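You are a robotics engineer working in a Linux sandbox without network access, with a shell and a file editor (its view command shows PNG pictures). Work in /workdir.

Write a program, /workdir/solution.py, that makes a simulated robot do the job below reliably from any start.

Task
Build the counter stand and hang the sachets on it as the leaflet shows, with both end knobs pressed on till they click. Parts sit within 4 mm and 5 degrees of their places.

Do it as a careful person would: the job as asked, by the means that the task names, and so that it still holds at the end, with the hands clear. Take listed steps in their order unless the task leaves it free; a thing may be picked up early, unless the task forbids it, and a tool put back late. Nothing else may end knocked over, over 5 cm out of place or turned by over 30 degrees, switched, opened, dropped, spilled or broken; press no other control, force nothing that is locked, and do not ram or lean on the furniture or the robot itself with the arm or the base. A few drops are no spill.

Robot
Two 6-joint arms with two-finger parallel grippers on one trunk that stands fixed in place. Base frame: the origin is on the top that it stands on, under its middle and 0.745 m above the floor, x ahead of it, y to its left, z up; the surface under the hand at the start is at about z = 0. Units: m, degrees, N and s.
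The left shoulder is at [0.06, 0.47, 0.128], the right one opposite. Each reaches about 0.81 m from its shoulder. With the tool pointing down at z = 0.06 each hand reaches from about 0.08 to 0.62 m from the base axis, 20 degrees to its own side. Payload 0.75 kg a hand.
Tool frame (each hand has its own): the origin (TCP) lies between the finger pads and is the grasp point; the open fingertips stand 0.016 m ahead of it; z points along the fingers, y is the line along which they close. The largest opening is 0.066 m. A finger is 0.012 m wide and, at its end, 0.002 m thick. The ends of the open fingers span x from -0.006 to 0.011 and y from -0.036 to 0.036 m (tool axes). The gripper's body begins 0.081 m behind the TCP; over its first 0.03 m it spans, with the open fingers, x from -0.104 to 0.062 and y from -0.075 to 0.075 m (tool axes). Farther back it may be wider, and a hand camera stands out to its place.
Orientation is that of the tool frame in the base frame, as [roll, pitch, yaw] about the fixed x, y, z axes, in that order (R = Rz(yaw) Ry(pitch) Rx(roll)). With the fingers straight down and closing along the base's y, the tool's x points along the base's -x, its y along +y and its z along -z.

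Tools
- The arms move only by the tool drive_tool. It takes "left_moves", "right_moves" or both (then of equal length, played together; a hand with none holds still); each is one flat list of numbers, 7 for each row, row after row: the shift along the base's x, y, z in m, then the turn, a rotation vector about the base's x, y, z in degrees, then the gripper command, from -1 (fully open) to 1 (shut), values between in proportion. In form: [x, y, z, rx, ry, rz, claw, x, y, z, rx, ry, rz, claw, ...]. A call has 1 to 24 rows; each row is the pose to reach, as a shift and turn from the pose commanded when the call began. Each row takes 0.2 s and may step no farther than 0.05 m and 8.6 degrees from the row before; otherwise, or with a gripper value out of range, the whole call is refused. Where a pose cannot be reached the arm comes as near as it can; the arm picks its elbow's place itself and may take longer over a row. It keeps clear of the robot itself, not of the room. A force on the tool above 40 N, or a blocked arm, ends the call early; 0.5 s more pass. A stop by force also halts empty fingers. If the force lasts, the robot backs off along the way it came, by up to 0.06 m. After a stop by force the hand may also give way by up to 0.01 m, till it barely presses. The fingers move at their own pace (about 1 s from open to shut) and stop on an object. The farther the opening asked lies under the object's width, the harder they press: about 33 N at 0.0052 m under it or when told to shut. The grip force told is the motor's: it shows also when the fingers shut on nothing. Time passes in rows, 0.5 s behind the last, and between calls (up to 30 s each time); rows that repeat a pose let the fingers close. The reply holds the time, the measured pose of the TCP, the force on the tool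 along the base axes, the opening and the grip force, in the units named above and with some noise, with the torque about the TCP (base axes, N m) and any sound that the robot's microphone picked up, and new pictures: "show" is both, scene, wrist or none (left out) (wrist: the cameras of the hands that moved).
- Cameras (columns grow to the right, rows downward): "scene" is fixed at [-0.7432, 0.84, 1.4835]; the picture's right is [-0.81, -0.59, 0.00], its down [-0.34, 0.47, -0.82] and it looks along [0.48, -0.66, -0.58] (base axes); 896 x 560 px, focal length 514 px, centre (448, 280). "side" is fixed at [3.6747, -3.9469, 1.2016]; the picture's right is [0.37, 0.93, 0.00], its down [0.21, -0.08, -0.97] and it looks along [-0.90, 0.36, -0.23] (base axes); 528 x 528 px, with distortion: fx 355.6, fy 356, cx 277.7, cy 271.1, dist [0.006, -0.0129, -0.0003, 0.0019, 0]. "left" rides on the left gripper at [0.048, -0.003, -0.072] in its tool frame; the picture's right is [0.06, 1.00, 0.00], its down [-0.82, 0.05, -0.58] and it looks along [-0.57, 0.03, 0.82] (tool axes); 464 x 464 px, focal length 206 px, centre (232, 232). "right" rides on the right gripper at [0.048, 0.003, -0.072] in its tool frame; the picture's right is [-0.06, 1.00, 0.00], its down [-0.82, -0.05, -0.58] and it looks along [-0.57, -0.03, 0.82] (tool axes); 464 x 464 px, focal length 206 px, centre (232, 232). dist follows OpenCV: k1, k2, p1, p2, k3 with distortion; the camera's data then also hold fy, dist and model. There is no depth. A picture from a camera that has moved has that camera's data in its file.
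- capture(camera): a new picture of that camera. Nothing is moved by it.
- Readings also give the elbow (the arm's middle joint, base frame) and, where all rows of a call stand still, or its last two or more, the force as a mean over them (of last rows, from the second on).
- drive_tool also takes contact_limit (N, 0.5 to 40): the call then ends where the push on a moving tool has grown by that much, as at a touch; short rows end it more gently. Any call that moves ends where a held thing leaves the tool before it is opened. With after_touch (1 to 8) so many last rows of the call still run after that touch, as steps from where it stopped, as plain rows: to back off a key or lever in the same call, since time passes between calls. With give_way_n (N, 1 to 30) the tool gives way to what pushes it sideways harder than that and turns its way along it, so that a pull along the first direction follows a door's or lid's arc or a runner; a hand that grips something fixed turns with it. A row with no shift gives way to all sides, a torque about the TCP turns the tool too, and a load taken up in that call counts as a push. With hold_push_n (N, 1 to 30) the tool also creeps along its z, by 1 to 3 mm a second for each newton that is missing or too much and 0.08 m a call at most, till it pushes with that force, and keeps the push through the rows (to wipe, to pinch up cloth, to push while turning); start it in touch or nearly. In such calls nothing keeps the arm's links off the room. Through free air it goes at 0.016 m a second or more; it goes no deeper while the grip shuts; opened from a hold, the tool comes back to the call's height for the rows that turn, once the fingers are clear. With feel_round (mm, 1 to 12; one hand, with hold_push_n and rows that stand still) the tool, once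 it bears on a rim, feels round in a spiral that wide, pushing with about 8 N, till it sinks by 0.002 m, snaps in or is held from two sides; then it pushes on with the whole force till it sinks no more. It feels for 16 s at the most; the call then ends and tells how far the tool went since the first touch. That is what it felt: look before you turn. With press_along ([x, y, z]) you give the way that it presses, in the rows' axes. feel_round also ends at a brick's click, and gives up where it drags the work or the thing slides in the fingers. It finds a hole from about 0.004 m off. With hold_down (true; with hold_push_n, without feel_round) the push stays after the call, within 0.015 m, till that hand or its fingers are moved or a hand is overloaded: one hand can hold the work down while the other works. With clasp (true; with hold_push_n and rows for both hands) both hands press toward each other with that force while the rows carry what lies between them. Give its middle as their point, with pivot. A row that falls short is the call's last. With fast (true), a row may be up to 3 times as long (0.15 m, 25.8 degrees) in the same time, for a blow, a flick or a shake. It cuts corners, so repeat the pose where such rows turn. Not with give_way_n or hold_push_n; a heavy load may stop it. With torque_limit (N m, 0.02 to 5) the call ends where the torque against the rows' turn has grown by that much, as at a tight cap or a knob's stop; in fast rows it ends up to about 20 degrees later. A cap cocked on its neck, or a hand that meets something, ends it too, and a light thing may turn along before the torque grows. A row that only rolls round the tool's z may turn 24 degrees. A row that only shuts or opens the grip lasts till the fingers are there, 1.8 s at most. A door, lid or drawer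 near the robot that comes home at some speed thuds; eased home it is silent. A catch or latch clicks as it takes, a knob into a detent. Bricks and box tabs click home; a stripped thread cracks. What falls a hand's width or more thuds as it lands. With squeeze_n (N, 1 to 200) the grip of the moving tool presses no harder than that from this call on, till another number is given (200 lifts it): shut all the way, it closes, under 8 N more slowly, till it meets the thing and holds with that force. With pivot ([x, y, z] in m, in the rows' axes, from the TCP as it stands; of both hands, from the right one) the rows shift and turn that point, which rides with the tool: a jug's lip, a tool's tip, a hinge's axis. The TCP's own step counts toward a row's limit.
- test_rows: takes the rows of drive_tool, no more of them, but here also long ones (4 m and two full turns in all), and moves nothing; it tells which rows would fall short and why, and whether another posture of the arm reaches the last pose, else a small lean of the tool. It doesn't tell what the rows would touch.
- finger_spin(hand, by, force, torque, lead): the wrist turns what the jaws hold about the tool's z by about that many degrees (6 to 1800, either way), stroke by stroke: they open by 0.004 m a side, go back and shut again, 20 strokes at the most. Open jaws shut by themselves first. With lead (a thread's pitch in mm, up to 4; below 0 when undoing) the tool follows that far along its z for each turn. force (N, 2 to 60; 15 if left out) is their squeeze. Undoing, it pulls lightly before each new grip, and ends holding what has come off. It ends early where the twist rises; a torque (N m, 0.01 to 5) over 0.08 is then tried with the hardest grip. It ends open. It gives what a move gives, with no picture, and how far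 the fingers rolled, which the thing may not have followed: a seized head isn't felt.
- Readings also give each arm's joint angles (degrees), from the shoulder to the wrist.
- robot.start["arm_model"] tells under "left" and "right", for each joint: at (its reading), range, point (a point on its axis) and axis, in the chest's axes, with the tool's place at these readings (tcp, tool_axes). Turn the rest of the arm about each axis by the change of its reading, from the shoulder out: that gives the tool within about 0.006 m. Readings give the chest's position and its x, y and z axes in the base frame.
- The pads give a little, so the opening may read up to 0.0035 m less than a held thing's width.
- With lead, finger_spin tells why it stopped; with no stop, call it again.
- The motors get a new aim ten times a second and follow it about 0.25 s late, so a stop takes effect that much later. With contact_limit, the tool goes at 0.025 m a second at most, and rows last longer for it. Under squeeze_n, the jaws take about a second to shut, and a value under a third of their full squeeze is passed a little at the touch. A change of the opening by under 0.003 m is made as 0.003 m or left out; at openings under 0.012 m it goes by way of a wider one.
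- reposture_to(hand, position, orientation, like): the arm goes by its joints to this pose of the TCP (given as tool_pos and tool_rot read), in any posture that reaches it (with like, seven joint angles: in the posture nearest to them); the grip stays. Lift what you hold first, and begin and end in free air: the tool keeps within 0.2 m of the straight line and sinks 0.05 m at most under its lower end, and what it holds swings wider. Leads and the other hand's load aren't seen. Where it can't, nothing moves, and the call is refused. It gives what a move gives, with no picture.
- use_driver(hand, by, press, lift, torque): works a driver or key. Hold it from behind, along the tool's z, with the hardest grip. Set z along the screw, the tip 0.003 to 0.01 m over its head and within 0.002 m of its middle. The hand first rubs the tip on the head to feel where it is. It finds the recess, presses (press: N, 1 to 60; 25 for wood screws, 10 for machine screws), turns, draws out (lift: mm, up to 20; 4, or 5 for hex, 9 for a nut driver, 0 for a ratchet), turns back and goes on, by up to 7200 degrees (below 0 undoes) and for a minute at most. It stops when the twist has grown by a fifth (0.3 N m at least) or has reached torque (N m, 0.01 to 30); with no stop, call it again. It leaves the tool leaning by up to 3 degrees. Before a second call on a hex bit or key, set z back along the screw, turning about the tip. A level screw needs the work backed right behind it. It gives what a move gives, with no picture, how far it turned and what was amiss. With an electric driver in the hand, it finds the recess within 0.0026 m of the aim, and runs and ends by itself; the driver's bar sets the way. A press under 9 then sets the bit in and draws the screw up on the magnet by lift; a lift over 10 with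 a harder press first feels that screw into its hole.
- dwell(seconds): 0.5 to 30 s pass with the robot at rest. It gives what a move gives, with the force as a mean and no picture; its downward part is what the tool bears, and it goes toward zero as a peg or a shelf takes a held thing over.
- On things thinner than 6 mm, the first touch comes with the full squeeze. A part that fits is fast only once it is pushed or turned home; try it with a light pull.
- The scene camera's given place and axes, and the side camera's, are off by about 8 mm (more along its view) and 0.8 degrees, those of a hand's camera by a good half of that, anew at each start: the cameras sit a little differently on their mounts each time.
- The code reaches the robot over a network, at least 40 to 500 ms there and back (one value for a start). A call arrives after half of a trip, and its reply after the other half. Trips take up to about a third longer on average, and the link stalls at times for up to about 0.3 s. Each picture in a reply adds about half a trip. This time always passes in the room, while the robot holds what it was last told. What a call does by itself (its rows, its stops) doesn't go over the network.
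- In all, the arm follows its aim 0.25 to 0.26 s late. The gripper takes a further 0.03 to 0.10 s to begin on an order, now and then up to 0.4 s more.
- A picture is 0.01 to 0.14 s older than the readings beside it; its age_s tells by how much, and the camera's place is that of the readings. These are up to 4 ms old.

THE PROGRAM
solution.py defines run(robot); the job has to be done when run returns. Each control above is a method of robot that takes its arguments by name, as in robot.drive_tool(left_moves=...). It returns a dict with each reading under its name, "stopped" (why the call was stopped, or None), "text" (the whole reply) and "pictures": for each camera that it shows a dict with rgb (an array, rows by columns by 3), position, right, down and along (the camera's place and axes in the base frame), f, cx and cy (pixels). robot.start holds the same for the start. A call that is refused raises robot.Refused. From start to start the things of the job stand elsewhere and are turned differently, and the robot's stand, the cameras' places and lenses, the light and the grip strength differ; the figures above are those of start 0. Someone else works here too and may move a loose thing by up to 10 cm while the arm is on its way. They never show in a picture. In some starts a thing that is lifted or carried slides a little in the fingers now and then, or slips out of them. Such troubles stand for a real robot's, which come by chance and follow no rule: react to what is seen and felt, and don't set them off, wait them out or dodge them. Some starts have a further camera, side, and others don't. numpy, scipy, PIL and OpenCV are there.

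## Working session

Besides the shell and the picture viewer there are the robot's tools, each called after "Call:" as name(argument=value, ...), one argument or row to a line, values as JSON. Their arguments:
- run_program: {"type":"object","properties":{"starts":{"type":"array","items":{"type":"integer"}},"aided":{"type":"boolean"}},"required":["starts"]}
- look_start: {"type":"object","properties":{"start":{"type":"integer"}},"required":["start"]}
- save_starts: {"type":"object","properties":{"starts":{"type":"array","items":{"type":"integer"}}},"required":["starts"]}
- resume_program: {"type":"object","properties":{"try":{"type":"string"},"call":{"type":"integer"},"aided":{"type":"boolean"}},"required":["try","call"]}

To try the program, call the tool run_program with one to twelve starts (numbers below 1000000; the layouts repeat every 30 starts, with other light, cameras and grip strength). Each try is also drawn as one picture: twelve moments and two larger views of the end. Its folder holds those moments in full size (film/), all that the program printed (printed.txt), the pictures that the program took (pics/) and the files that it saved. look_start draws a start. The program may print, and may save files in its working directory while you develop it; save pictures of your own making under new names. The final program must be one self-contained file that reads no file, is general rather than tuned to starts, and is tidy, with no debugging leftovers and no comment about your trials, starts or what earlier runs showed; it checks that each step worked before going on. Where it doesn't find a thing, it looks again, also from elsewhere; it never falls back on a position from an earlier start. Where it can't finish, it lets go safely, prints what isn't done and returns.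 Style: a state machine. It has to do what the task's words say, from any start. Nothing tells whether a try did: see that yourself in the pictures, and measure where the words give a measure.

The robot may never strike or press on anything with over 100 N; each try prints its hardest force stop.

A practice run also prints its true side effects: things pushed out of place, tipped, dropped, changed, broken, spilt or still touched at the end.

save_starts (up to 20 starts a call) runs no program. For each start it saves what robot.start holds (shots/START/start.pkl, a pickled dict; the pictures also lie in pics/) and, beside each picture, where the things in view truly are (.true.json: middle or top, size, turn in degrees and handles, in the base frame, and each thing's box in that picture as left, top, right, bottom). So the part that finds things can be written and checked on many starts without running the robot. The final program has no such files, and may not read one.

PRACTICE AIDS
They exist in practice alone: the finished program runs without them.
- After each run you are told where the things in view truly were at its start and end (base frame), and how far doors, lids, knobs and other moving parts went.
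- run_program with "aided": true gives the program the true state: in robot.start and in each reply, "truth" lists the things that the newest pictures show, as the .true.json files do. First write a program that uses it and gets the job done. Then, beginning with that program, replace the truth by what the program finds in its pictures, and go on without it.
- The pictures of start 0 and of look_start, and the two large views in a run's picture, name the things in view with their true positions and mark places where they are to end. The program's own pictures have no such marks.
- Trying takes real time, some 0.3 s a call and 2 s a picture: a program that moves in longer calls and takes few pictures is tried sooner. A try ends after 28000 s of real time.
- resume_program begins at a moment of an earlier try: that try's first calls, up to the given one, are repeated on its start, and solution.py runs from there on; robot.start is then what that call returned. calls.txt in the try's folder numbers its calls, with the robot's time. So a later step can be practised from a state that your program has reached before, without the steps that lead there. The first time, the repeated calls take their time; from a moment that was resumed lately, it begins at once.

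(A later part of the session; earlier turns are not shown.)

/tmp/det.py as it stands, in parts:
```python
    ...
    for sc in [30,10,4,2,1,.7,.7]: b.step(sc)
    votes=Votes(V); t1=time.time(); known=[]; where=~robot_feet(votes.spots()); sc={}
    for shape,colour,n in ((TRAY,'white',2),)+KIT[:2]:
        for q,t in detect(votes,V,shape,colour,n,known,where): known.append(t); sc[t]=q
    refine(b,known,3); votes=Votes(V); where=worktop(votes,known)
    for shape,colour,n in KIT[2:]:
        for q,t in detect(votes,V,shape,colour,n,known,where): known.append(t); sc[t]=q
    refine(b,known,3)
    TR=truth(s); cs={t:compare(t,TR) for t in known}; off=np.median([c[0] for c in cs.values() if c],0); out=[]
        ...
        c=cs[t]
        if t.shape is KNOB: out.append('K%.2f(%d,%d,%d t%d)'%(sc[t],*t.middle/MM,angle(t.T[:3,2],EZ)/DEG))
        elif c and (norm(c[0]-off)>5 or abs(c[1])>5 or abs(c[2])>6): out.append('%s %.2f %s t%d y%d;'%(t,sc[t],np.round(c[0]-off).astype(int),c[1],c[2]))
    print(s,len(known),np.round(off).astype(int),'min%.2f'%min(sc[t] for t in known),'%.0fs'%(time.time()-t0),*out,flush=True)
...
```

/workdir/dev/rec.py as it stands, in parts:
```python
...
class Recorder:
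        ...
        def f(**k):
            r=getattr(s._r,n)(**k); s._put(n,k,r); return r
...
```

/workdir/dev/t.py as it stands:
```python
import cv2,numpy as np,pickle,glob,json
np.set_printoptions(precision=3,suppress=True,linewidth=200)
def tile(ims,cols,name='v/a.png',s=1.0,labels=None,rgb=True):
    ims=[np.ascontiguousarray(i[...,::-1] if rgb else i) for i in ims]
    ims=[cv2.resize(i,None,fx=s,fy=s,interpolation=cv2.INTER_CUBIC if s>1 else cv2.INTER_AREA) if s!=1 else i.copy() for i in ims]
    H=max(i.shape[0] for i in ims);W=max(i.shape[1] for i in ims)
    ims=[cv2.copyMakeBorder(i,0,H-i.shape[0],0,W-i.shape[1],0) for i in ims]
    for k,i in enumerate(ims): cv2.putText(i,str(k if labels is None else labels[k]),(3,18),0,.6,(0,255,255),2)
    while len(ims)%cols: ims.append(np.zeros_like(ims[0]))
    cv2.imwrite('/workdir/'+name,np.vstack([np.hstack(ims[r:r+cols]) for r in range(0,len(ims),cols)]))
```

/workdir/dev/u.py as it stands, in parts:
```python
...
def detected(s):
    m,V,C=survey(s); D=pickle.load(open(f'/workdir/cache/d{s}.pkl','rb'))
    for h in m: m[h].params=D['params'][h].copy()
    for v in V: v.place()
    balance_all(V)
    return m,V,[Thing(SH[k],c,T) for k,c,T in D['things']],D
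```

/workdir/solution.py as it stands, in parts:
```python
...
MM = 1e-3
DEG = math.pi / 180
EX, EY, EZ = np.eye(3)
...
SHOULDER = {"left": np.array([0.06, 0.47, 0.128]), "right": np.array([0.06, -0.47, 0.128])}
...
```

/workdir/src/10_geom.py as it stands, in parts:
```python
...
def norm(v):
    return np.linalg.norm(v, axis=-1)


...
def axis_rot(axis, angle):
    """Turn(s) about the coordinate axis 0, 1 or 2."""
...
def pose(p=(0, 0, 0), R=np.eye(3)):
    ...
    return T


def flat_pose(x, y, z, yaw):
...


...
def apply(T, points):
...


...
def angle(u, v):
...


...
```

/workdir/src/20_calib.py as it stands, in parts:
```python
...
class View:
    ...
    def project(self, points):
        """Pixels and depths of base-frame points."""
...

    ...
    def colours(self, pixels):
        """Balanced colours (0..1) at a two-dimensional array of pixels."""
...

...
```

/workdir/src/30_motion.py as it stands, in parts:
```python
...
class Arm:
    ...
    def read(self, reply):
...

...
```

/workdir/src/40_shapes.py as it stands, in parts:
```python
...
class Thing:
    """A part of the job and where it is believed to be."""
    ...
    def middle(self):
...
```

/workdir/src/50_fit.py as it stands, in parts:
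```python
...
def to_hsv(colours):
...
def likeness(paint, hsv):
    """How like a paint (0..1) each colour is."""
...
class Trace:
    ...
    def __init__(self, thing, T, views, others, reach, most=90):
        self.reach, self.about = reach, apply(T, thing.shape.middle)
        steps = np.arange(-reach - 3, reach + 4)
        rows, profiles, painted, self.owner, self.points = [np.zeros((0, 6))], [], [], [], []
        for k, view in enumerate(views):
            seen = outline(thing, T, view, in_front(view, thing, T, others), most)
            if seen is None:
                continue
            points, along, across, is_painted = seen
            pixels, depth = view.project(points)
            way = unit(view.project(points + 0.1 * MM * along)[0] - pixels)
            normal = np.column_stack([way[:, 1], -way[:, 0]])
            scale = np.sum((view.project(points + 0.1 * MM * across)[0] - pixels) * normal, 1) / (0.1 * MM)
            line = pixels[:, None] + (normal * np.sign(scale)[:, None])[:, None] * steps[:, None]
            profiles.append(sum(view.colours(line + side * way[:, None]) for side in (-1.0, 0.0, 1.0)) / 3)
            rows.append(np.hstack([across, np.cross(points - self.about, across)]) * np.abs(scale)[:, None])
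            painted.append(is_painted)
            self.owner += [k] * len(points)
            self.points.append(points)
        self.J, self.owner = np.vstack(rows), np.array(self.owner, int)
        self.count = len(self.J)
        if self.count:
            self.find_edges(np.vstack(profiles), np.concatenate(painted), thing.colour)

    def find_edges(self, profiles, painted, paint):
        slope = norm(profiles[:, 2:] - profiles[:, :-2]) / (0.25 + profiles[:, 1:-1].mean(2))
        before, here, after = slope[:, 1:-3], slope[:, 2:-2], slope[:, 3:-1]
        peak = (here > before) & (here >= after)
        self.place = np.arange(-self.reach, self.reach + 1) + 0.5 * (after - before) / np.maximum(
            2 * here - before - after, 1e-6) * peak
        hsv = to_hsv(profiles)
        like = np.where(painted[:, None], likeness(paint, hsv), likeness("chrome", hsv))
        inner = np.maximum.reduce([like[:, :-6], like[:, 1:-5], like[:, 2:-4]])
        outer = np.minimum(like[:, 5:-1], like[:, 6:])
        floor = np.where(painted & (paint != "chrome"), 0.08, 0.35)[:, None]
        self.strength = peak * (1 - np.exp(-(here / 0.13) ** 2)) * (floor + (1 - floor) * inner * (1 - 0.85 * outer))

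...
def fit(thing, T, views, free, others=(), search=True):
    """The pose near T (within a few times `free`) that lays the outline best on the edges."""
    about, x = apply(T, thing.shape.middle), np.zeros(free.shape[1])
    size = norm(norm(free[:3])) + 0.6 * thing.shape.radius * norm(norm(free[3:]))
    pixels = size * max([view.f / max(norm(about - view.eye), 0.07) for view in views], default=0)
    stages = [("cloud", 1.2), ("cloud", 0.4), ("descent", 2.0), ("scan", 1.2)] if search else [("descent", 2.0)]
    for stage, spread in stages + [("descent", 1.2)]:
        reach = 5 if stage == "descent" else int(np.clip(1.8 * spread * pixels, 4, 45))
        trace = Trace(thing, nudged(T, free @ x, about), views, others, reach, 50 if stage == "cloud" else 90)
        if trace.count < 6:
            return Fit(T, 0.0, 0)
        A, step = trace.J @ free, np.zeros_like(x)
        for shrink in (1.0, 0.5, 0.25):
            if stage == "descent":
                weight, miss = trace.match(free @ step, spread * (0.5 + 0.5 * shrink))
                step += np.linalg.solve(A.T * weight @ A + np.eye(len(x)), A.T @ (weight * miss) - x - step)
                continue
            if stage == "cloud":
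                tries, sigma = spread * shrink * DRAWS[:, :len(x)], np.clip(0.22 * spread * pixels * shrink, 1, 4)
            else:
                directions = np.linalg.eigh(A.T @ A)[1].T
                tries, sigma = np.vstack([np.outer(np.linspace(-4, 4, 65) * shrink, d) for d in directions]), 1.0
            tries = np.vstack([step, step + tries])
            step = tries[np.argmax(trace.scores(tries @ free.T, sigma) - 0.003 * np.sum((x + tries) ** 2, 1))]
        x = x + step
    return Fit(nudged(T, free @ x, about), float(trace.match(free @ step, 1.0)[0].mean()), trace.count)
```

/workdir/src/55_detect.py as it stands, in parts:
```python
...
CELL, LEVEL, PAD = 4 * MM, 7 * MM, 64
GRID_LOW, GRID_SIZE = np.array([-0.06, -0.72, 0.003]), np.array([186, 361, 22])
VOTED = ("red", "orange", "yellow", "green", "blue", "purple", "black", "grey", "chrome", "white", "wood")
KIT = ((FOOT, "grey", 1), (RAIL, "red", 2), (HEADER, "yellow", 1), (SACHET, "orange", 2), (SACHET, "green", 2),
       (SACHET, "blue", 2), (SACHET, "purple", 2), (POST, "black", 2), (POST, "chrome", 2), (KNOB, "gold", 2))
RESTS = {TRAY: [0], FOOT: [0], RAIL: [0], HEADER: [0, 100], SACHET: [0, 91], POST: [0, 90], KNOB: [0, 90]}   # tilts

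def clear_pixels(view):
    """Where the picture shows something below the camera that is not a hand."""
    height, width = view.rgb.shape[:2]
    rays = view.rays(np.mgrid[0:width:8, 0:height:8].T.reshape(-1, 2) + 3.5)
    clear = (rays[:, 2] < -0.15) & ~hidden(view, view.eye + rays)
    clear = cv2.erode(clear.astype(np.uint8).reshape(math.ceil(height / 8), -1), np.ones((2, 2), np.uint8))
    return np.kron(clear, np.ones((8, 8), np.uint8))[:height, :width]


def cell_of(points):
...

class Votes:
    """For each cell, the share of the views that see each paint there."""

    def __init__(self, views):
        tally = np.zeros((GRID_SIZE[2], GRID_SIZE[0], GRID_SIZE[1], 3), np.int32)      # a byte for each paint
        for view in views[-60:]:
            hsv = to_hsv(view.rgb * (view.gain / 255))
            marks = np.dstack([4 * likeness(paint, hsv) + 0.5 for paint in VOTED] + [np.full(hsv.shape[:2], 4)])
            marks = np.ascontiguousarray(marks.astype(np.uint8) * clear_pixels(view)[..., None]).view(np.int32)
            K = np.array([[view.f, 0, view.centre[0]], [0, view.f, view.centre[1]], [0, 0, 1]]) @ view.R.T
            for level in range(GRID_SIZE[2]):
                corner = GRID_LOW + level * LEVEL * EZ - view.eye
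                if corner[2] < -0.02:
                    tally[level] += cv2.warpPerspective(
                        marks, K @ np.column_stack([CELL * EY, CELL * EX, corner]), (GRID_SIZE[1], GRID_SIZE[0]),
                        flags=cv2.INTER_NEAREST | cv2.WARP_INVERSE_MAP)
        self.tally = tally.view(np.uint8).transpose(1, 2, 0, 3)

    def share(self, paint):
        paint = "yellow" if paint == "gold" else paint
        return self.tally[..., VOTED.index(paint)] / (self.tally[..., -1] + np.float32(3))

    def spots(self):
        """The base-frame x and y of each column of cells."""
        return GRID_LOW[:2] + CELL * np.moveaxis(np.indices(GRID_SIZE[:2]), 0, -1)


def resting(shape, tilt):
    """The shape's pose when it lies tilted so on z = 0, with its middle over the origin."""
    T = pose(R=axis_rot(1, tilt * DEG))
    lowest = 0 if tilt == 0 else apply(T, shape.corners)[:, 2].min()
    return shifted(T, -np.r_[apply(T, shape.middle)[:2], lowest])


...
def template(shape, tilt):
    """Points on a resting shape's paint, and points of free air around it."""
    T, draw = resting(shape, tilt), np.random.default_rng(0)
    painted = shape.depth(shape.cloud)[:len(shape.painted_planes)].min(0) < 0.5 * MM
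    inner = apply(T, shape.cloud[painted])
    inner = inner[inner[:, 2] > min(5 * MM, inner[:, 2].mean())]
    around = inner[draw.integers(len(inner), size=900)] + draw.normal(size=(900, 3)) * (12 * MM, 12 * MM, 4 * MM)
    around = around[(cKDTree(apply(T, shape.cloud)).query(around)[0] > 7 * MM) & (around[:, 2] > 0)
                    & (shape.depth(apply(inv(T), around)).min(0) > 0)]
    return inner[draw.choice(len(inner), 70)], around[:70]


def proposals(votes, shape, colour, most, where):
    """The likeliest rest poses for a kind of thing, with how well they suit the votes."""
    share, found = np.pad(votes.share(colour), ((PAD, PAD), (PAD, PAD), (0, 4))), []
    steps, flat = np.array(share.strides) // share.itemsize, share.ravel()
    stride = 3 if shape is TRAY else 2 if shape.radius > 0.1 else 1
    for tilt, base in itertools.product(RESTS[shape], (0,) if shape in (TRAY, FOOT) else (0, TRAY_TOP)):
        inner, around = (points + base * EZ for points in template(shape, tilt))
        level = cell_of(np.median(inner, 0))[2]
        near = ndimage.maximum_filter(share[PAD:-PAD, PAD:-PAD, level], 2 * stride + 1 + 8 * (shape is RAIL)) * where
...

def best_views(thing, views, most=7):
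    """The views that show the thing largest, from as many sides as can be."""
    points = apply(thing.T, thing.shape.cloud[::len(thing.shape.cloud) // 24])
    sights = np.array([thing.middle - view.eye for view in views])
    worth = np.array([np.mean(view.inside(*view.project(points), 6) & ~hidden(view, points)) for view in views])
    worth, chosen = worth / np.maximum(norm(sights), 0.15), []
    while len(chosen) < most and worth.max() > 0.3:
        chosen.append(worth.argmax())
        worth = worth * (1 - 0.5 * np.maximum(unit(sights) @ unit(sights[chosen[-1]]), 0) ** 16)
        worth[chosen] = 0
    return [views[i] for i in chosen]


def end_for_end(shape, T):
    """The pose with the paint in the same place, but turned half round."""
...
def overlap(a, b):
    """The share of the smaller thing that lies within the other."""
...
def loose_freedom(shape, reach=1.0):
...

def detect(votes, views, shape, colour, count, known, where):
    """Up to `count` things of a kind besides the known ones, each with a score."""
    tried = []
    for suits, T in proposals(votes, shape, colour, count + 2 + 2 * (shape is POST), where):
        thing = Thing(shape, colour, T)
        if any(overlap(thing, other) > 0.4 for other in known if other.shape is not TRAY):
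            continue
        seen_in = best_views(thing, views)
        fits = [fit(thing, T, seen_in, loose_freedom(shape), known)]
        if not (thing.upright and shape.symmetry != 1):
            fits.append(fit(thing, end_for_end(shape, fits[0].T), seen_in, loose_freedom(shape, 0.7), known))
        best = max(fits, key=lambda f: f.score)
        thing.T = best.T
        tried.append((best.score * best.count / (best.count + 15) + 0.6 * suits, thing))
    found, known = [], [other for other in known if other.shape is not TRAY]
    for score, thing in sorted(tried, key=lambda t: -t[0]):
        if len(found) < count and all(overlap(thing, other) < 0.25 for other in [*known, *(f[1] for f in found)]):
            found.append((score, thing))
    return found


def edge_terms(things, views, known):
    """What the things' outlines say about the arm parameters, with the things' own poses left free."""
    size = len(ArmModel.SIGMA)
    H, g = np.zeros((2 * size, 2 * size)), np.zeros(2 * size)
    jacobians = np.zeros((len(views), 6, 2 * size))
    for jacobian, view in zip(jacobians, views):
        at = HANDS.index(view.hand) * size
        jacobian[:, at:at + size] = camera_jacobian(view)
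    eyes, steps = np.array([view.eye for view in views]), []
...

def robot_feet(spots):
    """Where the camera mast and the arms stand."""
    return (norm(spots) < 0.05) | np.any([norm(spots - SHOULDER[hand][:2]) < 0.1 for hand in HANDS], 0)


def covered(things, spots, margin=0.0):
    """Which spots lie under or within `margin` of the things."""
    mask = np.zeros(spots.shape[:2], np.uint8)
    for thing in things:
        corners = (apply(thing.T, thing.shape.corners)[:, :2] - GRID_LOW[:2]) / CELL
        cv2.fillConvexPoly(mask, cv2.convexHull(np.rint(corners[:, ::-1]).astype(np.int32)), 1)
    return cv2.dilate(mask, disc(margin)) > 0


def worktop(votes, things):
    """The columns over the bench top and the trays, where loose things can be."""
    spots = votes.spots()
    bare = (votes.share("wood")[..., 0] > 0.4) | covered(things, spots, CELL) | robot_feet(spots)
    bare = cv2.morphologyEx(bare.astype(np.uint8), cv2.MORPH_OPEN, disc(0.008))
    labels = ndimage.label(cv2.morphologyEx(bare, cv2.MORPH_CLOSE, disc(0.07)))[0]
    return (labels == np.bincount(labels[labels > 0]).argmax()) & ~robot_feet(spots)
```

View /workdir/v/a.png

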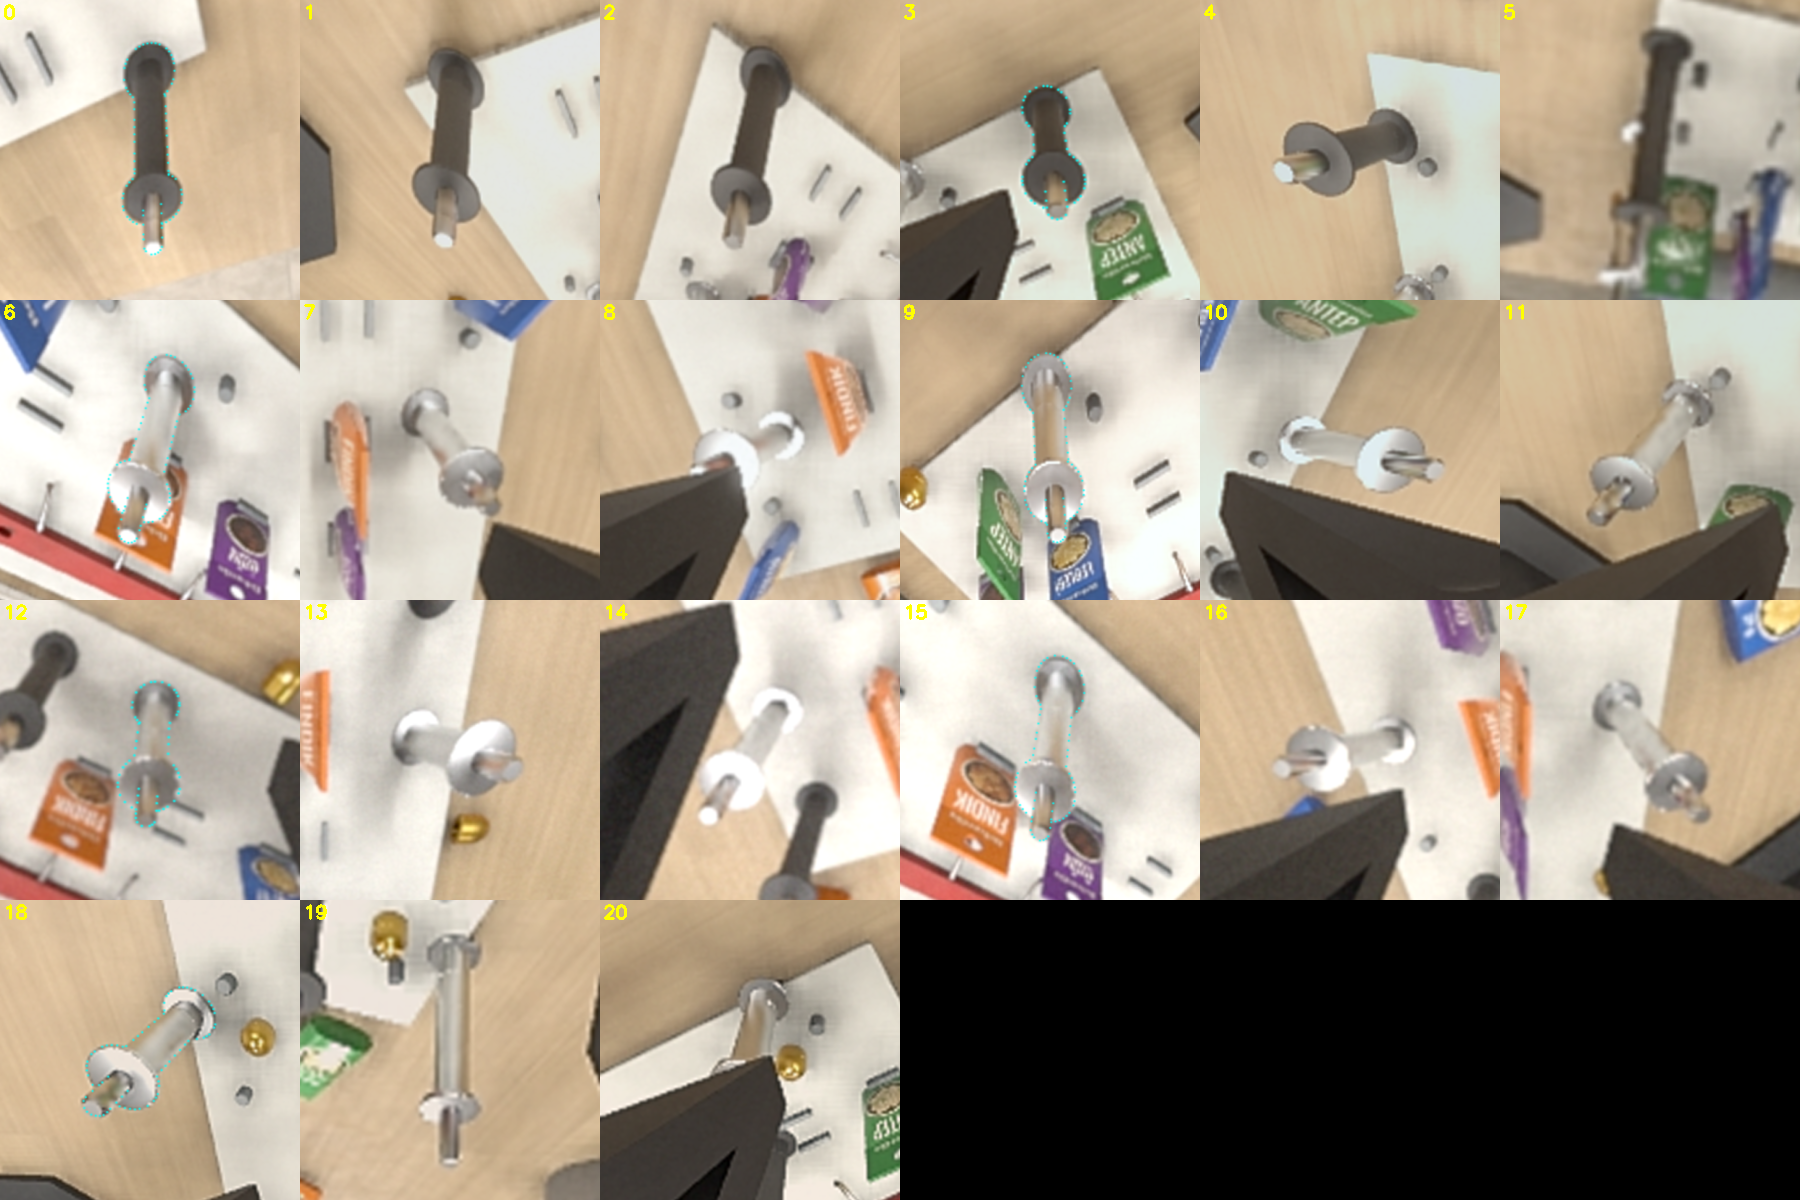

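```bash
cd /workdir && python - <<'E'
s=open('src/50_fit.py').read()
s=s.replace("profiles.append(sum(view.colours(line + side * way[:, None]) for side in (-1.0, 0.0, 1.0)) / 3)","profiles.append([view.colours(line + side * way[:, None]) for side in (-1.0, 0.0, 1.0)])")
s=s.replace("self.find_edges(np.vstack(profiles),","self.find_edges(np.concatenate(profiles, 1),")
s=s.replace('''    def find_edges(self, profiles, painted, paint):
        slope = norm(profiles[:, 2:] - profiles[:, :-2]) / (0.25 + profiles[:, 1:-1].mean(2))
''','''    def find_edges(self, strips, painted, paint):
        profiles = strips.mean(0)
        change, aside = norm(profiles[:, 2:] - profiles[:, :-2]), (strips[2] - strips[0])
        aside = norm(aside[:, 2:-4] + aside[:, 3:-3] + aside[:, 4:-2]) / 3
        square = 1 / (1 + (aside / (0.55 * change[:, 2:-2] + 0.01)) ** 4)
        slope = change / (0.25 + profiles[:, 1:-1].mean(2))
''')
s=s.replace("self.strength = peak * (1 - np.exp","self.strength = peak * square * (1 - np.exp")
s=s.replace("np.linspace(-4, 4, 65) * shrink","np.linspace(-5, 5, 81) * shrink").replace('("scan", 1.2)]','("scan", 1.8)]')
open('src/50_fit.py','w').write(s)
s=open('src/55_detect.py').read()
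i=s.index('class Votes'); j=s.index('def resting')
s=s[:i]+'''def flattened(view, image, z, fine=1, flags=cv2.INTER_NEAREST):
    """An image of the view, laid on the grid's plane at height z, with `fine` pixels to a cell."""
    K = np.array([[view.f, 0, view.centre[0]], [0, view.f, view.centre[1]], [0, 0, 1]]) @ view.R.T
    H = K @ np.column_stack([CELL / fine * EY, CELL / fine * EX, np.r_[GRID_LOW[:2], z] - view.eye])
    return cv2.warpPerspective(image, H, tuple(fine * GRID_SIZE[1::-1]), flags=flags | cv2.WARP_INVERSE_MAP)


SPOTS = GRID_LOW[:2] + CELL * np.moveaxis(np.indices(GRID_SIZE[:2]), 0, -1)       # x and y of each column


class Votes:
    """For each cell, the share of the views that see each paint there."""

    def __init__(self, views):
        self.views, self.clear = views, [clear_pixels(view) for view in views]
        tally = np.zeros((GRID_SIZE[2], GRID_SIZE[0], GRID_SIZE[1], 3), np.int32)      # a byte for each paint
        for view, clear in zip(views, self.clear):
            hsv = to_hsv(view.rgb * (view.gain / 255))
            marks = np.dstack([4 * likeness(paint, hsv) + 0.5 for paint in VOTED] + [np.full(hsv.shape[:2], 4)])
            marks = np.ascontiguousarray(marks.astype(np.uint8) * clear[..., None]).view(np.int32)
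            for level, z in enumerate(GRID_LOW[2] + LEVEL * np.arange(GRID_SIZE[2])):
                if z < view.eye[2] - 0.02:
                    tally[level] += flattened(view, marks, z)
        self.tally = tally.view(np.uint8).transpose(1, 2, 0, 3)

    def share(self, paint):
        paint = "yellow" if paint == "gold" else paint
        return self.tally[..., VOTED.index(paint)] / (self.tally[..., -1] + np.float32(3))

    @functools.lru_cache(4)
    def rings(self, z, radius):
        """For each column, how well a level ring around it lies on the edges."""
        lines, count = 0, 1.0
        for view, clear in zip(self.views, self.clear):
            image = flattened(view, np.log(view.rgb * view.gain + 60), z, 2, cv2.INTER_LINEAR)
            seen = cv2.erode(flattened(view, clear, z, 2), np.ones((3, 3), np.uint8)) * (z < view.eye[2] - 0.05)
            slope = cv2.Sobel(image, -1, 1, 0) + 1j * cv2.Sobel(image, -1, 0, 1)
            lines, count = lines + seen * np.sum(slope ** 2, 2) / (np.sum(np.abs(slope) ** 2, 2) + 0.4), count + seen
        around = (np.arange(-12, 13) + 1j * np.arange(-12, 13)[:, None]) * CELL / 2
        kernel = np.exp(-((np.abs(around) - radius) / (2 * MM)) ** 2 + 2j * np.angle(around))
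        score = sum(cv2.filter2D(part(lines / count), -1, part(kernel)) for part in (np.real, np.imag))
        return ndimage.maximum_filter(score, 2)[::2, ::2] / np.abs(kernel).sum()


'''+s[j:]
s=s.replace("votes.spots()","SPOTS").replace("    spots = SPOTS\n","").replace("covered(things, spots, CELL) | robot_feet(spots)","covered(things, CELL) | ROBOT_FEET").replace("~robot_feet(spots)","~ROBOT_FEET")
i=s.index('def robot_feet'); j=s.index('def covered')
s=s[:i]+s[j:]
s=s.replace("def covered(things, spots, margin=0.0):","def covered(things, margin=0.0):").replace('Which spots lie','Which columns lie').replace("np.zeros(spots.shape[:2], np.uint8)","np.zeros(GRID_SIZE[:2], np.uint8)")
s=s.replace("# x and y of each column\n","# x and y of each column\nROBOT_FEET = (norm(SPOTS) < 0.05) | (norm(np.abs(SPOTS) - SHOULDER[\"left\"][:2]) < 0.1) | (SPOTS[..., 0] < 0.02)\n")
i=s.index('def proposals'); j=s.index('def best_views')
s=s[:i]+'''def peaks(scores, spots, most, apart):
    """Indices of the highest scores that lie well apart."""
    scores, found = scores.copy(), []
    while len(found) < most and len(scores) and scores.max() > 0.06:
        found.append(scores.argmax())
        scores[norm(spots - spots[found[-1]]) < apart] = 0
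    return found


def proposals(votes, shape, colour, tilt, where, ground, most):
    """The likeliest poses of a thing that rests with a tilt, with how well they suit the votes."""
    if shape is POST and tilt == 0:
        scores = np.maximum(*(votes.rings(base + POST_SHOULDER - MM, 15 * MM) for base in (0, TRAY_TOP)))[where]
        return [(scores[i], pose(np.r_[SPOTS[where][i], ground[where][i]])) for i in peaks(scores, SPOTS[where], most, 0.025)]
    share = np.pad(votes.share(colour), ((PAD, PAD), (PAD, PAD), (0, 4)))
    steps, flat = np.array(share.strides) // share.itemsize, share.ravel()
    stride = 3 if shape is TRAY else 2 if shape.radius > 0.1 else 1
    inner, around = template(shape, tilt)
    level = cell_of(np.median(inner, 0))[2]
    near = ndimage.maximum_filter(share[PAD:-PAD, PAD:-PAD, level:level + 2].max(2), 11 if shape is RAIL else 3) * where
    cells = np.argwhere(near[::stride, ::stride] > 0.25) * stride
    cells = cells[np.argsort(-near[tuple(cells.T)])[:5000]]
    spots, bases = SPOTS[tuple(cells.T)], ground[tuple(cells.T)]
    origin = (cells + PAD) @ steps[:2] + np.rint(bases / LEVEL).astype(int)
    turns = 1 if tilt == 0 and shape.symmetry == ROUND else 60 if stride > 1 else 24
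    yaws = np.arange(turns // (2 if tilt == 0 and shape.symmetry == 2 else 1)) * 2 * math.pi / turns

    def mean(points, yaw):
        offsets = cell_of(points @ axis_rot(2, yaw).T + GRID_LOW * (1, 1, 0)) @ steps
        return flat[origin[:, None] + offsets].mean(1)

    scores = np.array([mean(inner, yaw) - 0.8 * mean(around, yaw) for yaw in yaws])
    return [(scores[:, i].max(), flat_pose(*spots[i], bases[i], yaws[scores[:, i].argmax()]) @ resting(shape, tilt))
            for i in peaks(scores.max(0), spots, most, min(0.4 * shape.radius + 0.01, 0.03))]


'''+s[j:]
s=s.replace("return inner[draw.choice(len(inner), 70)], around[:70]","return inner[draw.choice(len(inner), 90)], around[:round(60 + 900 * shape.radius)]")
i=s.index('def detect('); j=s.index('def edge_terms')
s=s[:i]+'''def ground_map(things):
    return TRAY_TOP * covered([thing for thing in things if thing.shape is TRAY])


def on_map(grid, points):
    cells = np.clip(cell_of(points)[..., :2], 0, GRID_SIZE[:2] - 1)
    return grid[cells[..., 0], cells[..., 1]]


def plausible(thing, where, ground):
    """Whether the thing lies on the bench, neither sunk into it nor afloat."""
    cloud = thing.cloud()[::3]
    height = np.percentile(cloud[:, 2] - on_map(ground, cloud), 2)
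    return on_map(where, cloud).mean() > 0.7 and -6 * MM < height < 16 * MM


def detect(votes, shape, colour, count, known, where):
    """Up to `count` things of a kind besides the known ones, each with a score."""
    ground, solid = ground_map(known), [thing for thing in known if thing.shape is not TRAY]
    ground *= shape is not TRAY
    tried, free = [], where & ~covered([thing for thing in solid if thing.shape in (RAIL, HEADER, POST)])
    for tilt in RESTS[shape]:
        for suits, T in proposals(votes, shape, colour, tilt, free, ground, count + 2 + 3 * (shape is POST)):
            thing = Thing(shape, colour, T)
            if any(overlap(thing, other) > 0.4 for other in solid):
                continue
            views = best_views(thing, votes.views)
            turns = np.arange(6) * math.pi / 6 if shape is SACHET and tilt == 0 else [0]
            fits = [fit(thing, T @ flat_pose(0, 0, 0, turn), views, loose_freedom(shape), solid) for turn in turns]
            best = max(fits, key=lambda f: f.score)
            again = [best.T] if tilt == 0 and shape.symmetry != 1 else [best.T, end_for_end(shape, best.T)]
            best = max([best] + [fit(thing, T, views, loose_freedom(shape), solid) for T in again], key=lambda f: f.score)
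            thing.T = best.T
            if plausible(thing, where, ground):
                thing.dbg = (best.score, suits)
                tried.append((best.score * best.count / (best.count + 15) + 0.6 * suits, thing))
    found = []
    for score, thing in sorted(tried, key=lambda t: -t[0]):
        if len(found) < count and all(overlap(thing, other) < 0.25 for other in [*solid, *(f[1] for f in found)]):
            found.append((score, thing))
    return found


'''+s[j:]
open('src/55_detect.py','w').write(s)
s=open('/tmp/det.py').read()
s=s.replace("~robot_feet(votes.spots())","~ROBOT_FEET").replace("detect(votes,V,","detect(votes,").replace("out.append('%s %.2f %s t%d y%d;'%(t,sc[t],","out.append('%s %.2f/%.2f %s t%d y%d;'%(t,*t.dbg,").replace("norm(c[0]-off)>5","norm(c[0]-off)>9")
s=s.replace("if t.shape is KNOB: out.append('K%.2f(%d,%d,%d t%d)'%(sc[t],*t.middle/MM,angle(t.T[:3,2],EZ)/DEG))","if t.shape is KNOB: out.append('K%.1f(%d,%d,%d t%d)'%(sc[t],*t.middle/MM,angle(t.T[:3,2],EZ)/DEG))")
open('/tmp/det.py','w').write(s)
E
(python /tmp/det.py $(seq 0 2 29) 32 > /tmp/o1 2>&1 & python /tmp/det.py $(seq 1 2 29) > /tmp/o2 2>&1; wait); sort -n /tmp/o1 /tmp/o2
```

```text
0 20 [-3  0 -1] min0.56 20s K0.9(58,291,11 t3) K0.9(445,-474,19 t3)
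1 20 [ 3 -4  0] min0.24 21s K0.9(241,398,18 t3) K0.7(260,-447,18 t5)
2 18 [15 10 -2] min0.21 23s grey foot 0.26/0.38 [21  1  4] t0 y1; red rail 0.55/0.51 [-4 13  2] t0 y4; green sachet 0.18/0.20 [ 17 -39  -6] t6 y-64; green sachet 0.12/0.16 [ 40 -39 -29] t87 y-12; blue sachet 0.84/0.31 [-20   7   0] t1 y4; blue sachet 0.50/0.28 [ -5 -30  -3] t2 y-3; purple sachet 0.50/0.24 [ -4 -27  -3] t1 y-5; purple sachet 0.47/0.25 [-7  6  0] t0 y5; black post 0.42/0.18 [  5 -25  -5] t2 y0; chrome post 0.43/0.14 [  1 -27  -3] t1 y0; K0.7(171,238,11 t1) K0.4(591,-427,7 t13)
3 20 [ 7  0 -1] min0.59 23s K0.9(150,281,11 t1) K0.8(234,-389,18 t2)
4 20 [0 3 0] min0.62 23s K1.0(63,305,11 t1) K0.8(283,-349,19 t0)
5 19 [-3 -1 -1] min0.08 21s green sachet 0.19/0.14 [-7 29 -2] t4 y12; green sachet 0.05/0.07 [12 77 -1] t2 y-28; purple sachet 0.11/0.20 [25 12 29] t-89 y-2; chrome post 0.14/0.41 [-230 -282   -4] t2 y0; chrome post 0.15/0.12 [210 136  -2] t2 y0; K1.0(136,288,11 t1) K0.2(500,-303,9 t90)
6 20 [ 8 -2 -1] min0.62 23s K0.8(338,-517,18 t2) K0.7(215,317,10 t12)
7 19 [ 0 -2 -1] min0.08 22s green sachet 0.09/0.13 [-19  38 -40] t98 y-8; green sachet 0.02/0.10 [ -38 -150  -40] t91 y-47; blue sachet 0.17/0.21 [ 0 23 44] t-85 y-88; purple sachet 0.07/0.08 [ 13 -22 -36] t94 y79; black post 0.04/0.14 [409 263  -8] t4 y0; chrome post 0.40/0.34 [355  67   0] t1 y0; K0.7(213,276,14 t8) K0.5(493,-332,9 t89)
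8 20 [ 4 -2 -1] min0.17 23s chrome post 0.07/0.17 [-159   71   -1] t4 y0; K0.9(189,318,11 t3) K0.7(199,-441,7 t11)
9 20 [-2  1 -1] min0.55 23s K1.0(101,325,12 t2) K0.7(196,-394,18 t4)
10 19 [ 1  2 -1] min0.26 23s chrome post 0.40/0.38 [ 114 -202  -62] t92 y0; K0.9(233,468,18 t2)
11 20 [-5 -2 -1] min0.19 22s chrome post 0.11/0.15 [ 381 -187   -2] t6 y0; K0.9(150,256,12 t1) K0.8(269,-434,17 t0)
12 20 [ 2  0 -1] min0.19 23s chrome post 0.15/0.34 [ -29 -371    4] t-1 y0; chrome post 0.12/0.12 [73 99  2] t10 y0; K0.9(239,-388,17 t2) K0.9(103,284,11 t2)
13 20 [ 0 -1  0] min0.58 22s K0.9(283,-246,16 t3) K0.9(241,408,17 t0)
14 20 [ 2  3 -1] min0.58 23s K0.9(129,226,11 t3) K0.9(276,-440,17 t2)
15 18 [1 0 0] min0.11 21s green sachet 0.10/0.39 [-34  -6  -1] t2 y57; blue sachet 0.15/0.18 [-10  42  42] t-83 y-87; purple sachet 0.07/0.09 [  4  30 -38] t87 y-64; chrome post 0.13/0.12 [256   1   8] t9 y0; chrome post 0.07/0.11 [-32 275  -1] t6 y0; K0.9(146,199,11 t4)
16 20 [-1  0 -1] min0.62 21s K0.9(202,-417,9 t88) K0.8(291,291,19 t2)
17 20 [-5  2 -1] min0.32 22s chrome post 0.12/0.34 [ 20 -10 -57] t96 y0; K1.0(179,344,10 t1) K0.8(301,-327,17 t0)
18 20 [ 3  4 -1] min0.38 23s black post 0.19/0.34 [-92 -55 -68] t88 y0; K0.9(234,288,18 t1) K0.9(248,-386,21 t2)
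19 20 [-2 -1 -1] min0.41 22s chrome post 0.21/0.35 [104  55 -53] t84 y0; K0.9(255,426,18 t0) K0.8(237,-407,17 t0)
20 20 [ 3 -1 -1] min0.57 21s K1.0(239,-413,17 t3) K1.0(189,373,10 t1)
21 20 [ 1  1 -1] min0.22 22s chrome post 0.13/0.34 [ 16  -4 -57] t91 y0; K0.8(228,358,18 t2) K0.2(516,-275,9 t90)
22 20 [ 5  1 -1] min0.51 21s K0.7(342,-277,20 t6) K0.6(216,239,12 t10)
23 20 [-2  3 -1] min0.51 22s K0.8(292,229,18 t1) K0.5(257,-237,10 t3)
24 20 [ 0 -1 -1] min0.21 19s chrome post 0.14/0.12 [165 -38  60] t-83 y0; K0.8(250,246,17 t1) K0.8(259,-475,17 t1)
25 20 [ 2 -2 -1] min0.58 20s K1.0(253,-68,18 t5) K1.0(226,438,18 t2)
26 20 [-5  2 -1] min0.60 17s K1.0(187,343,11 t1) K0.8(358,-380,17 t1)
27 19 [-1 -3 -1] min0.62 18s K0.9(179,384,11 t2) K0.6(207,-298,12 t6)
28 18 [-3  2  0] min0.12 15s green sachet 0.17/0.30 [41 13 -3] t-4 y89; blue sachet 0.06/0.11 [-15  -1 -32] t93 y-64; purple sachet 0.11/0.09 [-12 -23 -45] t87 y89; black post 0.23/0.26 [453 -59 -63] t89 y0; chrome post 0.14/0.40 [-107 -363  -56] t89 y0; K0.9(180,292,19 t0)
29 20 [ 2  0 -1] min0.56 17s K0.8(202,-467,18 t2) K0.8(83,279,11 t3)
32 20 [5 3 0] min0.60 17s blue sachet 0.85/0.36 [-11   2   0] t0 y0; purple sachet 0.55/0.33 [-9  1 -1] t0 y0; K0.9(159,235,11 t2) K0.8(246,-330,17 t0)
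```

```bash
cd /workdir && cat >> dev/u.py <<'E'
def topview(V,things=(),where=None,z=.008,fine=3):
    A=np.array([np.dstack([flattened(v,np.uint8(np.clip(v.rgb*v.gain,0,255)),z,fine,cv2.INTER_LINEAR),flattened(v,clear_pixels(v),z,fine)]) for v in V])
    S=np.where(A[...,3:]>0,A[...,:3].astype(np.uint16),999); S.sort(0); n=(A[...,3]>0).sum(0)
    im=np.ascontiguousarray(np.uint8(np.minimum(np.take_along_axis(S,(n//2)[None,...,None].clip(0,len(V)-1),0)[0],255)))
    if where is not None:
        w=cv2.resize(np.uint8(where),None,fx=fine,fy=fine,interpolation=0); im[w-cv2.erode(w,np.ones((3,3)))>0]=(255,0,255)
    for t in things:
        for p in t.shape.pieces:
            c=(apply(t.T,p)[:,:2]-GRID_LOW[:2])/CELL*fine
            cv2.polylines(im,[cv2.convexHull(np.int32(np.round(c[:,::-1]*8)))],True,(0,255,255),1,cv2.LINE_AA,3)
    return np.ascontiguousarray(im[::-1,::-1])
E
cat > /tmp/h.py <<'E'
exec(open('dev/u.py').read())
ims=[];L=list(map(int,sys.argv[1:]))
for s in L:
    m,V,K,D=detected(s); ims.append(topview(V,K,D['where']))
tile(ims,2,labels=L,s=.85)
E
python /tmp/h.py 5 7 15 28 12 21
```

```text
(no output)
```

View /workdir/v/a.png

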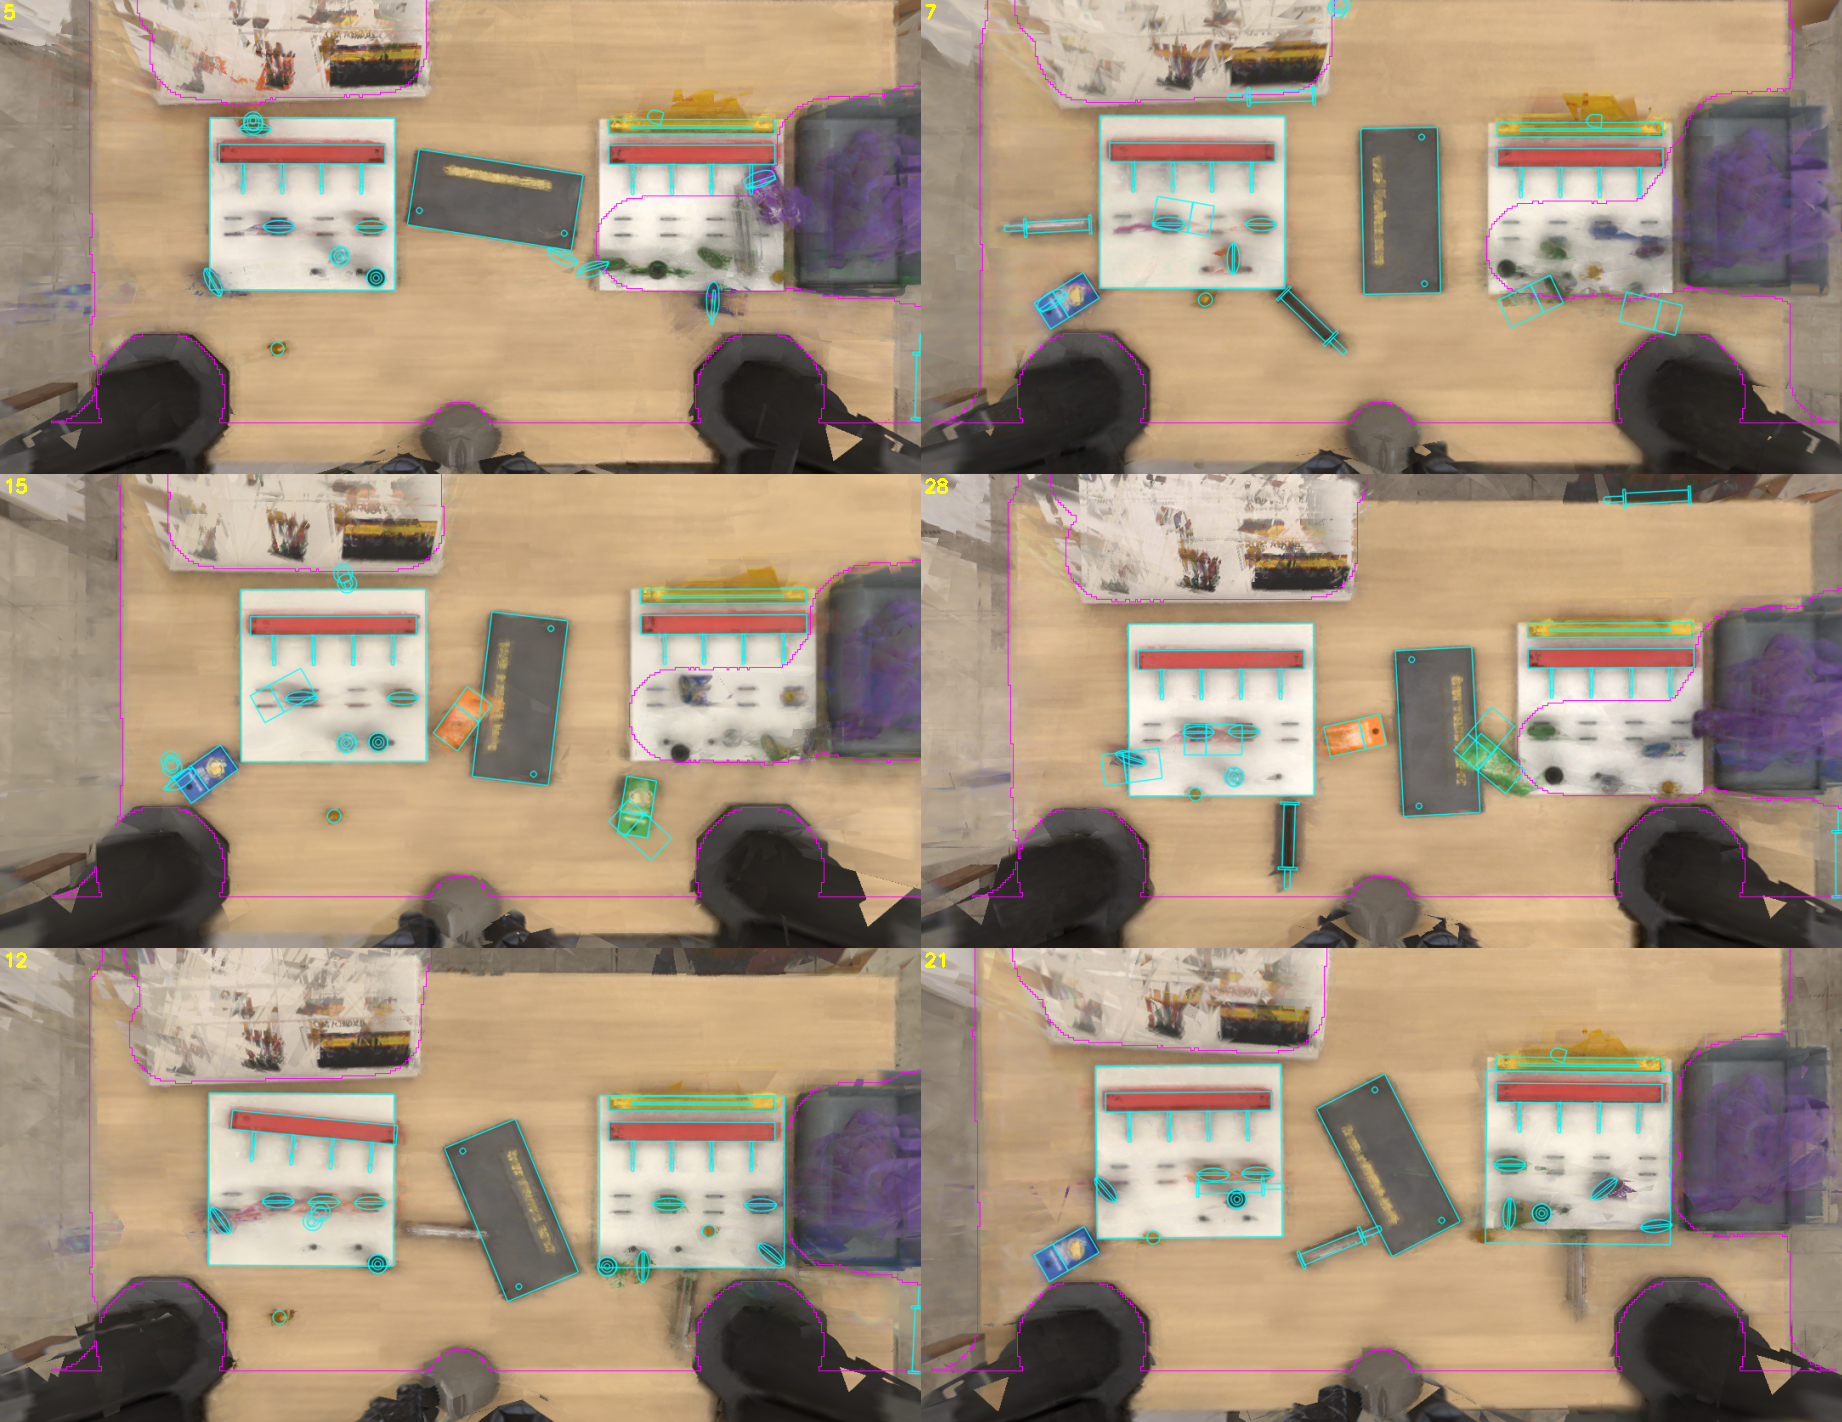

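```bash
cd /workdir && python - <<'E'
s=open('src/55_detect.py').read()
s=s.replace('''def clear_pixels(view):
    """Where the picture shows something below the camera that is not a hand."""''','''def clear_pixels(view, known=()):
    """Where the picture shows something below the camera that is neither a hand nor a known thing."""''')
s=s.replace('''    return np.kron(clear, np.ones((8, 8), np.uint8))[:height, :width]
''','''    clear = np.ascontiguousarray(np.kron(clear, np.ones((8, 8), np.uint8))[:height, :width])
    for thing in solids(known):
        for piece in thing.shape.pieces:
            pixels, depth = view.project(apply(thing.T, piece))
            if depth.min() > 0.02:
                hull = cv2.convexHull(np.rint(pixels).astype(np.int32))
                cv2.polylines(cv2.fillConvexPoly(clear, hull, 0), [hull], True, 0, 3)
    return clear
''')
s=s.replace("def clear_pixels(","def solids(things):\n    return [thing for thing in things if thing.shape is not TRAY]\n\n\ndef clear_pixels(")
s=s.replace("    def __init__(self, views):\n        self.views, self.clear = views, [clear_pixels(view) for view in views]","    def __init__(self, views, known=()):\n        self.views, self.clear = views, [clear_pixels(view, known) for view in views]")
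s=s.replace("ground_map(known), [thing for thing in known if thing.shape is not TRAY]","ground_map(known), solids(known)")
s=s.replace("min(0.4 * shape.radius + 0.01, 0.03))]","0.08 if shape is TRAY else min(0.4 * shape.radius + 0.01, 0.03))]")
s=s.replace("count + 2 + 3 * (shape is POST)","count + (6 if shape in (POST, TRAY) else 2)")
s=s.replace("return on_map(where, cloud).mean() > 0.7 and","return on_map(where, cloud).mean() > 0.8 and")
s=s.replace("    return (labels ==","    return (labels ==")
open('src/55_detect.py','w').write(s)
s=open('/tmp/det.py').read()
s=s.replace("    for shape,colour,n in KIT[2:]:\n","    for shape,colour,n in KIT[2:]:\n        if (shape,colour) in ((POST,'black'),(POST,'chrome')): votes=Votes(V,known)\n")
s=s.replace("if t.shape is KNOB: out","if t.shape is TRAY and sc[t]<.75: out.append('T%.2f/%.2f(%d,%d)'%(*t.dbg,*t.middle[:2]/MM))\n        elif t.shape is KNOB:\n            if sc[t]<.7 or not t.upright: out")
open('/tmp/det.py','w').write(s)
E
(python /tmp/det.py 5 7 15 28 12 21 8 > /tmp/o1 2>&1 & python /tmp/det.py 10 11 17 18 19 24 27 > /tmp/o2 2>&1; wait); sort -n /tmp/o1 /tmp/o2
```

```text
5 19 [-3 -1 -1] min0.08 22s T0.05/0.24(525,320) green sachet 0.07/0.08 [274 537   4] t1 y30; green sachet 0.03/0.08 [293 358 -10] t5 y53; blue sachet 0.24/0.20 [ 0 22 -7] t3 y-64; purple sachet 0.07/0.11 [  5 -25 -35] t96 y73; black post 0.34/0.41 [263 -53 -51] t90 y0; chrome post 0.15/0.41 [-230 -281   -4] t1 y0;
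7 20 [-1 -2 -1] min0.53 25s T0.36/0.29(358,-310) K0.7(214,276,14 t10)
8 20 [ 5 -2 -1] min0.34 25s T0.40/0.32(369,-312) chrome post 0.38/0.32 [150 -31 -59] t90 y0;
10 20 [ 1  2 -1] min0.26 24s T0.37/0.34(368,-208) T0.05/0.34(361,403) chrome post 0.40/0.38 [ 114 -202  -62] t92 y0;
11 20 [-5 -2 -1] min0.29 26s T0.50/0.36(359,-413) chrome post 0.09/0.35 [ 144 -189   11] t5 y0;
12 20 [ 2  0 -1] min0.21 26s T0.05/0.36(288,-355) chrome post 0.21/0.39 [115  65 -58] t91 y0; chrome post 0.12/0.15 [43 -8 -4] t7 y0;
15 20 [ 2 -1 -1] min0.54 26s T0.41/0.33(369,-412)
17 20 [-5  2 -1] min0.40 27s T0.39/0.32(362,-309) chrome post 0.17/0.39 [  4   9 -51] t81 y0;
18 20 [ 3  4 -1] min0.60 29s T0.43/0.31(319,-356)
19 20 [-2 -1 -1] min0.39 25s T0.43/0.33(362,-313) chrome post 0.17/0.39 [ 89 194 -55] t96 y0;
21 19 [ 2  1 -1] min0.35 25s T0.30/0.34(354,-308) chrome post 0.22/0.37 [ 52  -2 -60] t84 y0; chrome post 0.13/0.37 [ 15  -4 -57] t91 y0;
24 19 [ 0 -1 -1] min0.36 24s T0.42/0.34(365,-411) chrome post 0.17/0.34 [ -7  47 -49] t90 y0;
27 19 [-1 -3 -1] min0.62 23s T0.42/0.35(364,-263) K0.8(205,-298,8 t89)
28 20 [-2  2  0] min0.15 28s T0.29/0.30(540,297) green sachet 0.20/0.24 [18 11 25] t-81 y-89; blue sachet 0.08/0.12 [-16 -22 -39] t91 y-70; purple sachet 0.10/0.09 [-13 -25 -47] t88 y-89; black post 0.31/0.50 [ 290 -100  -52] t90 y0; chrome post 0.41/0.42 [226 -76 -63] t94 y0; K0.3(562,186,24 t90)
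```

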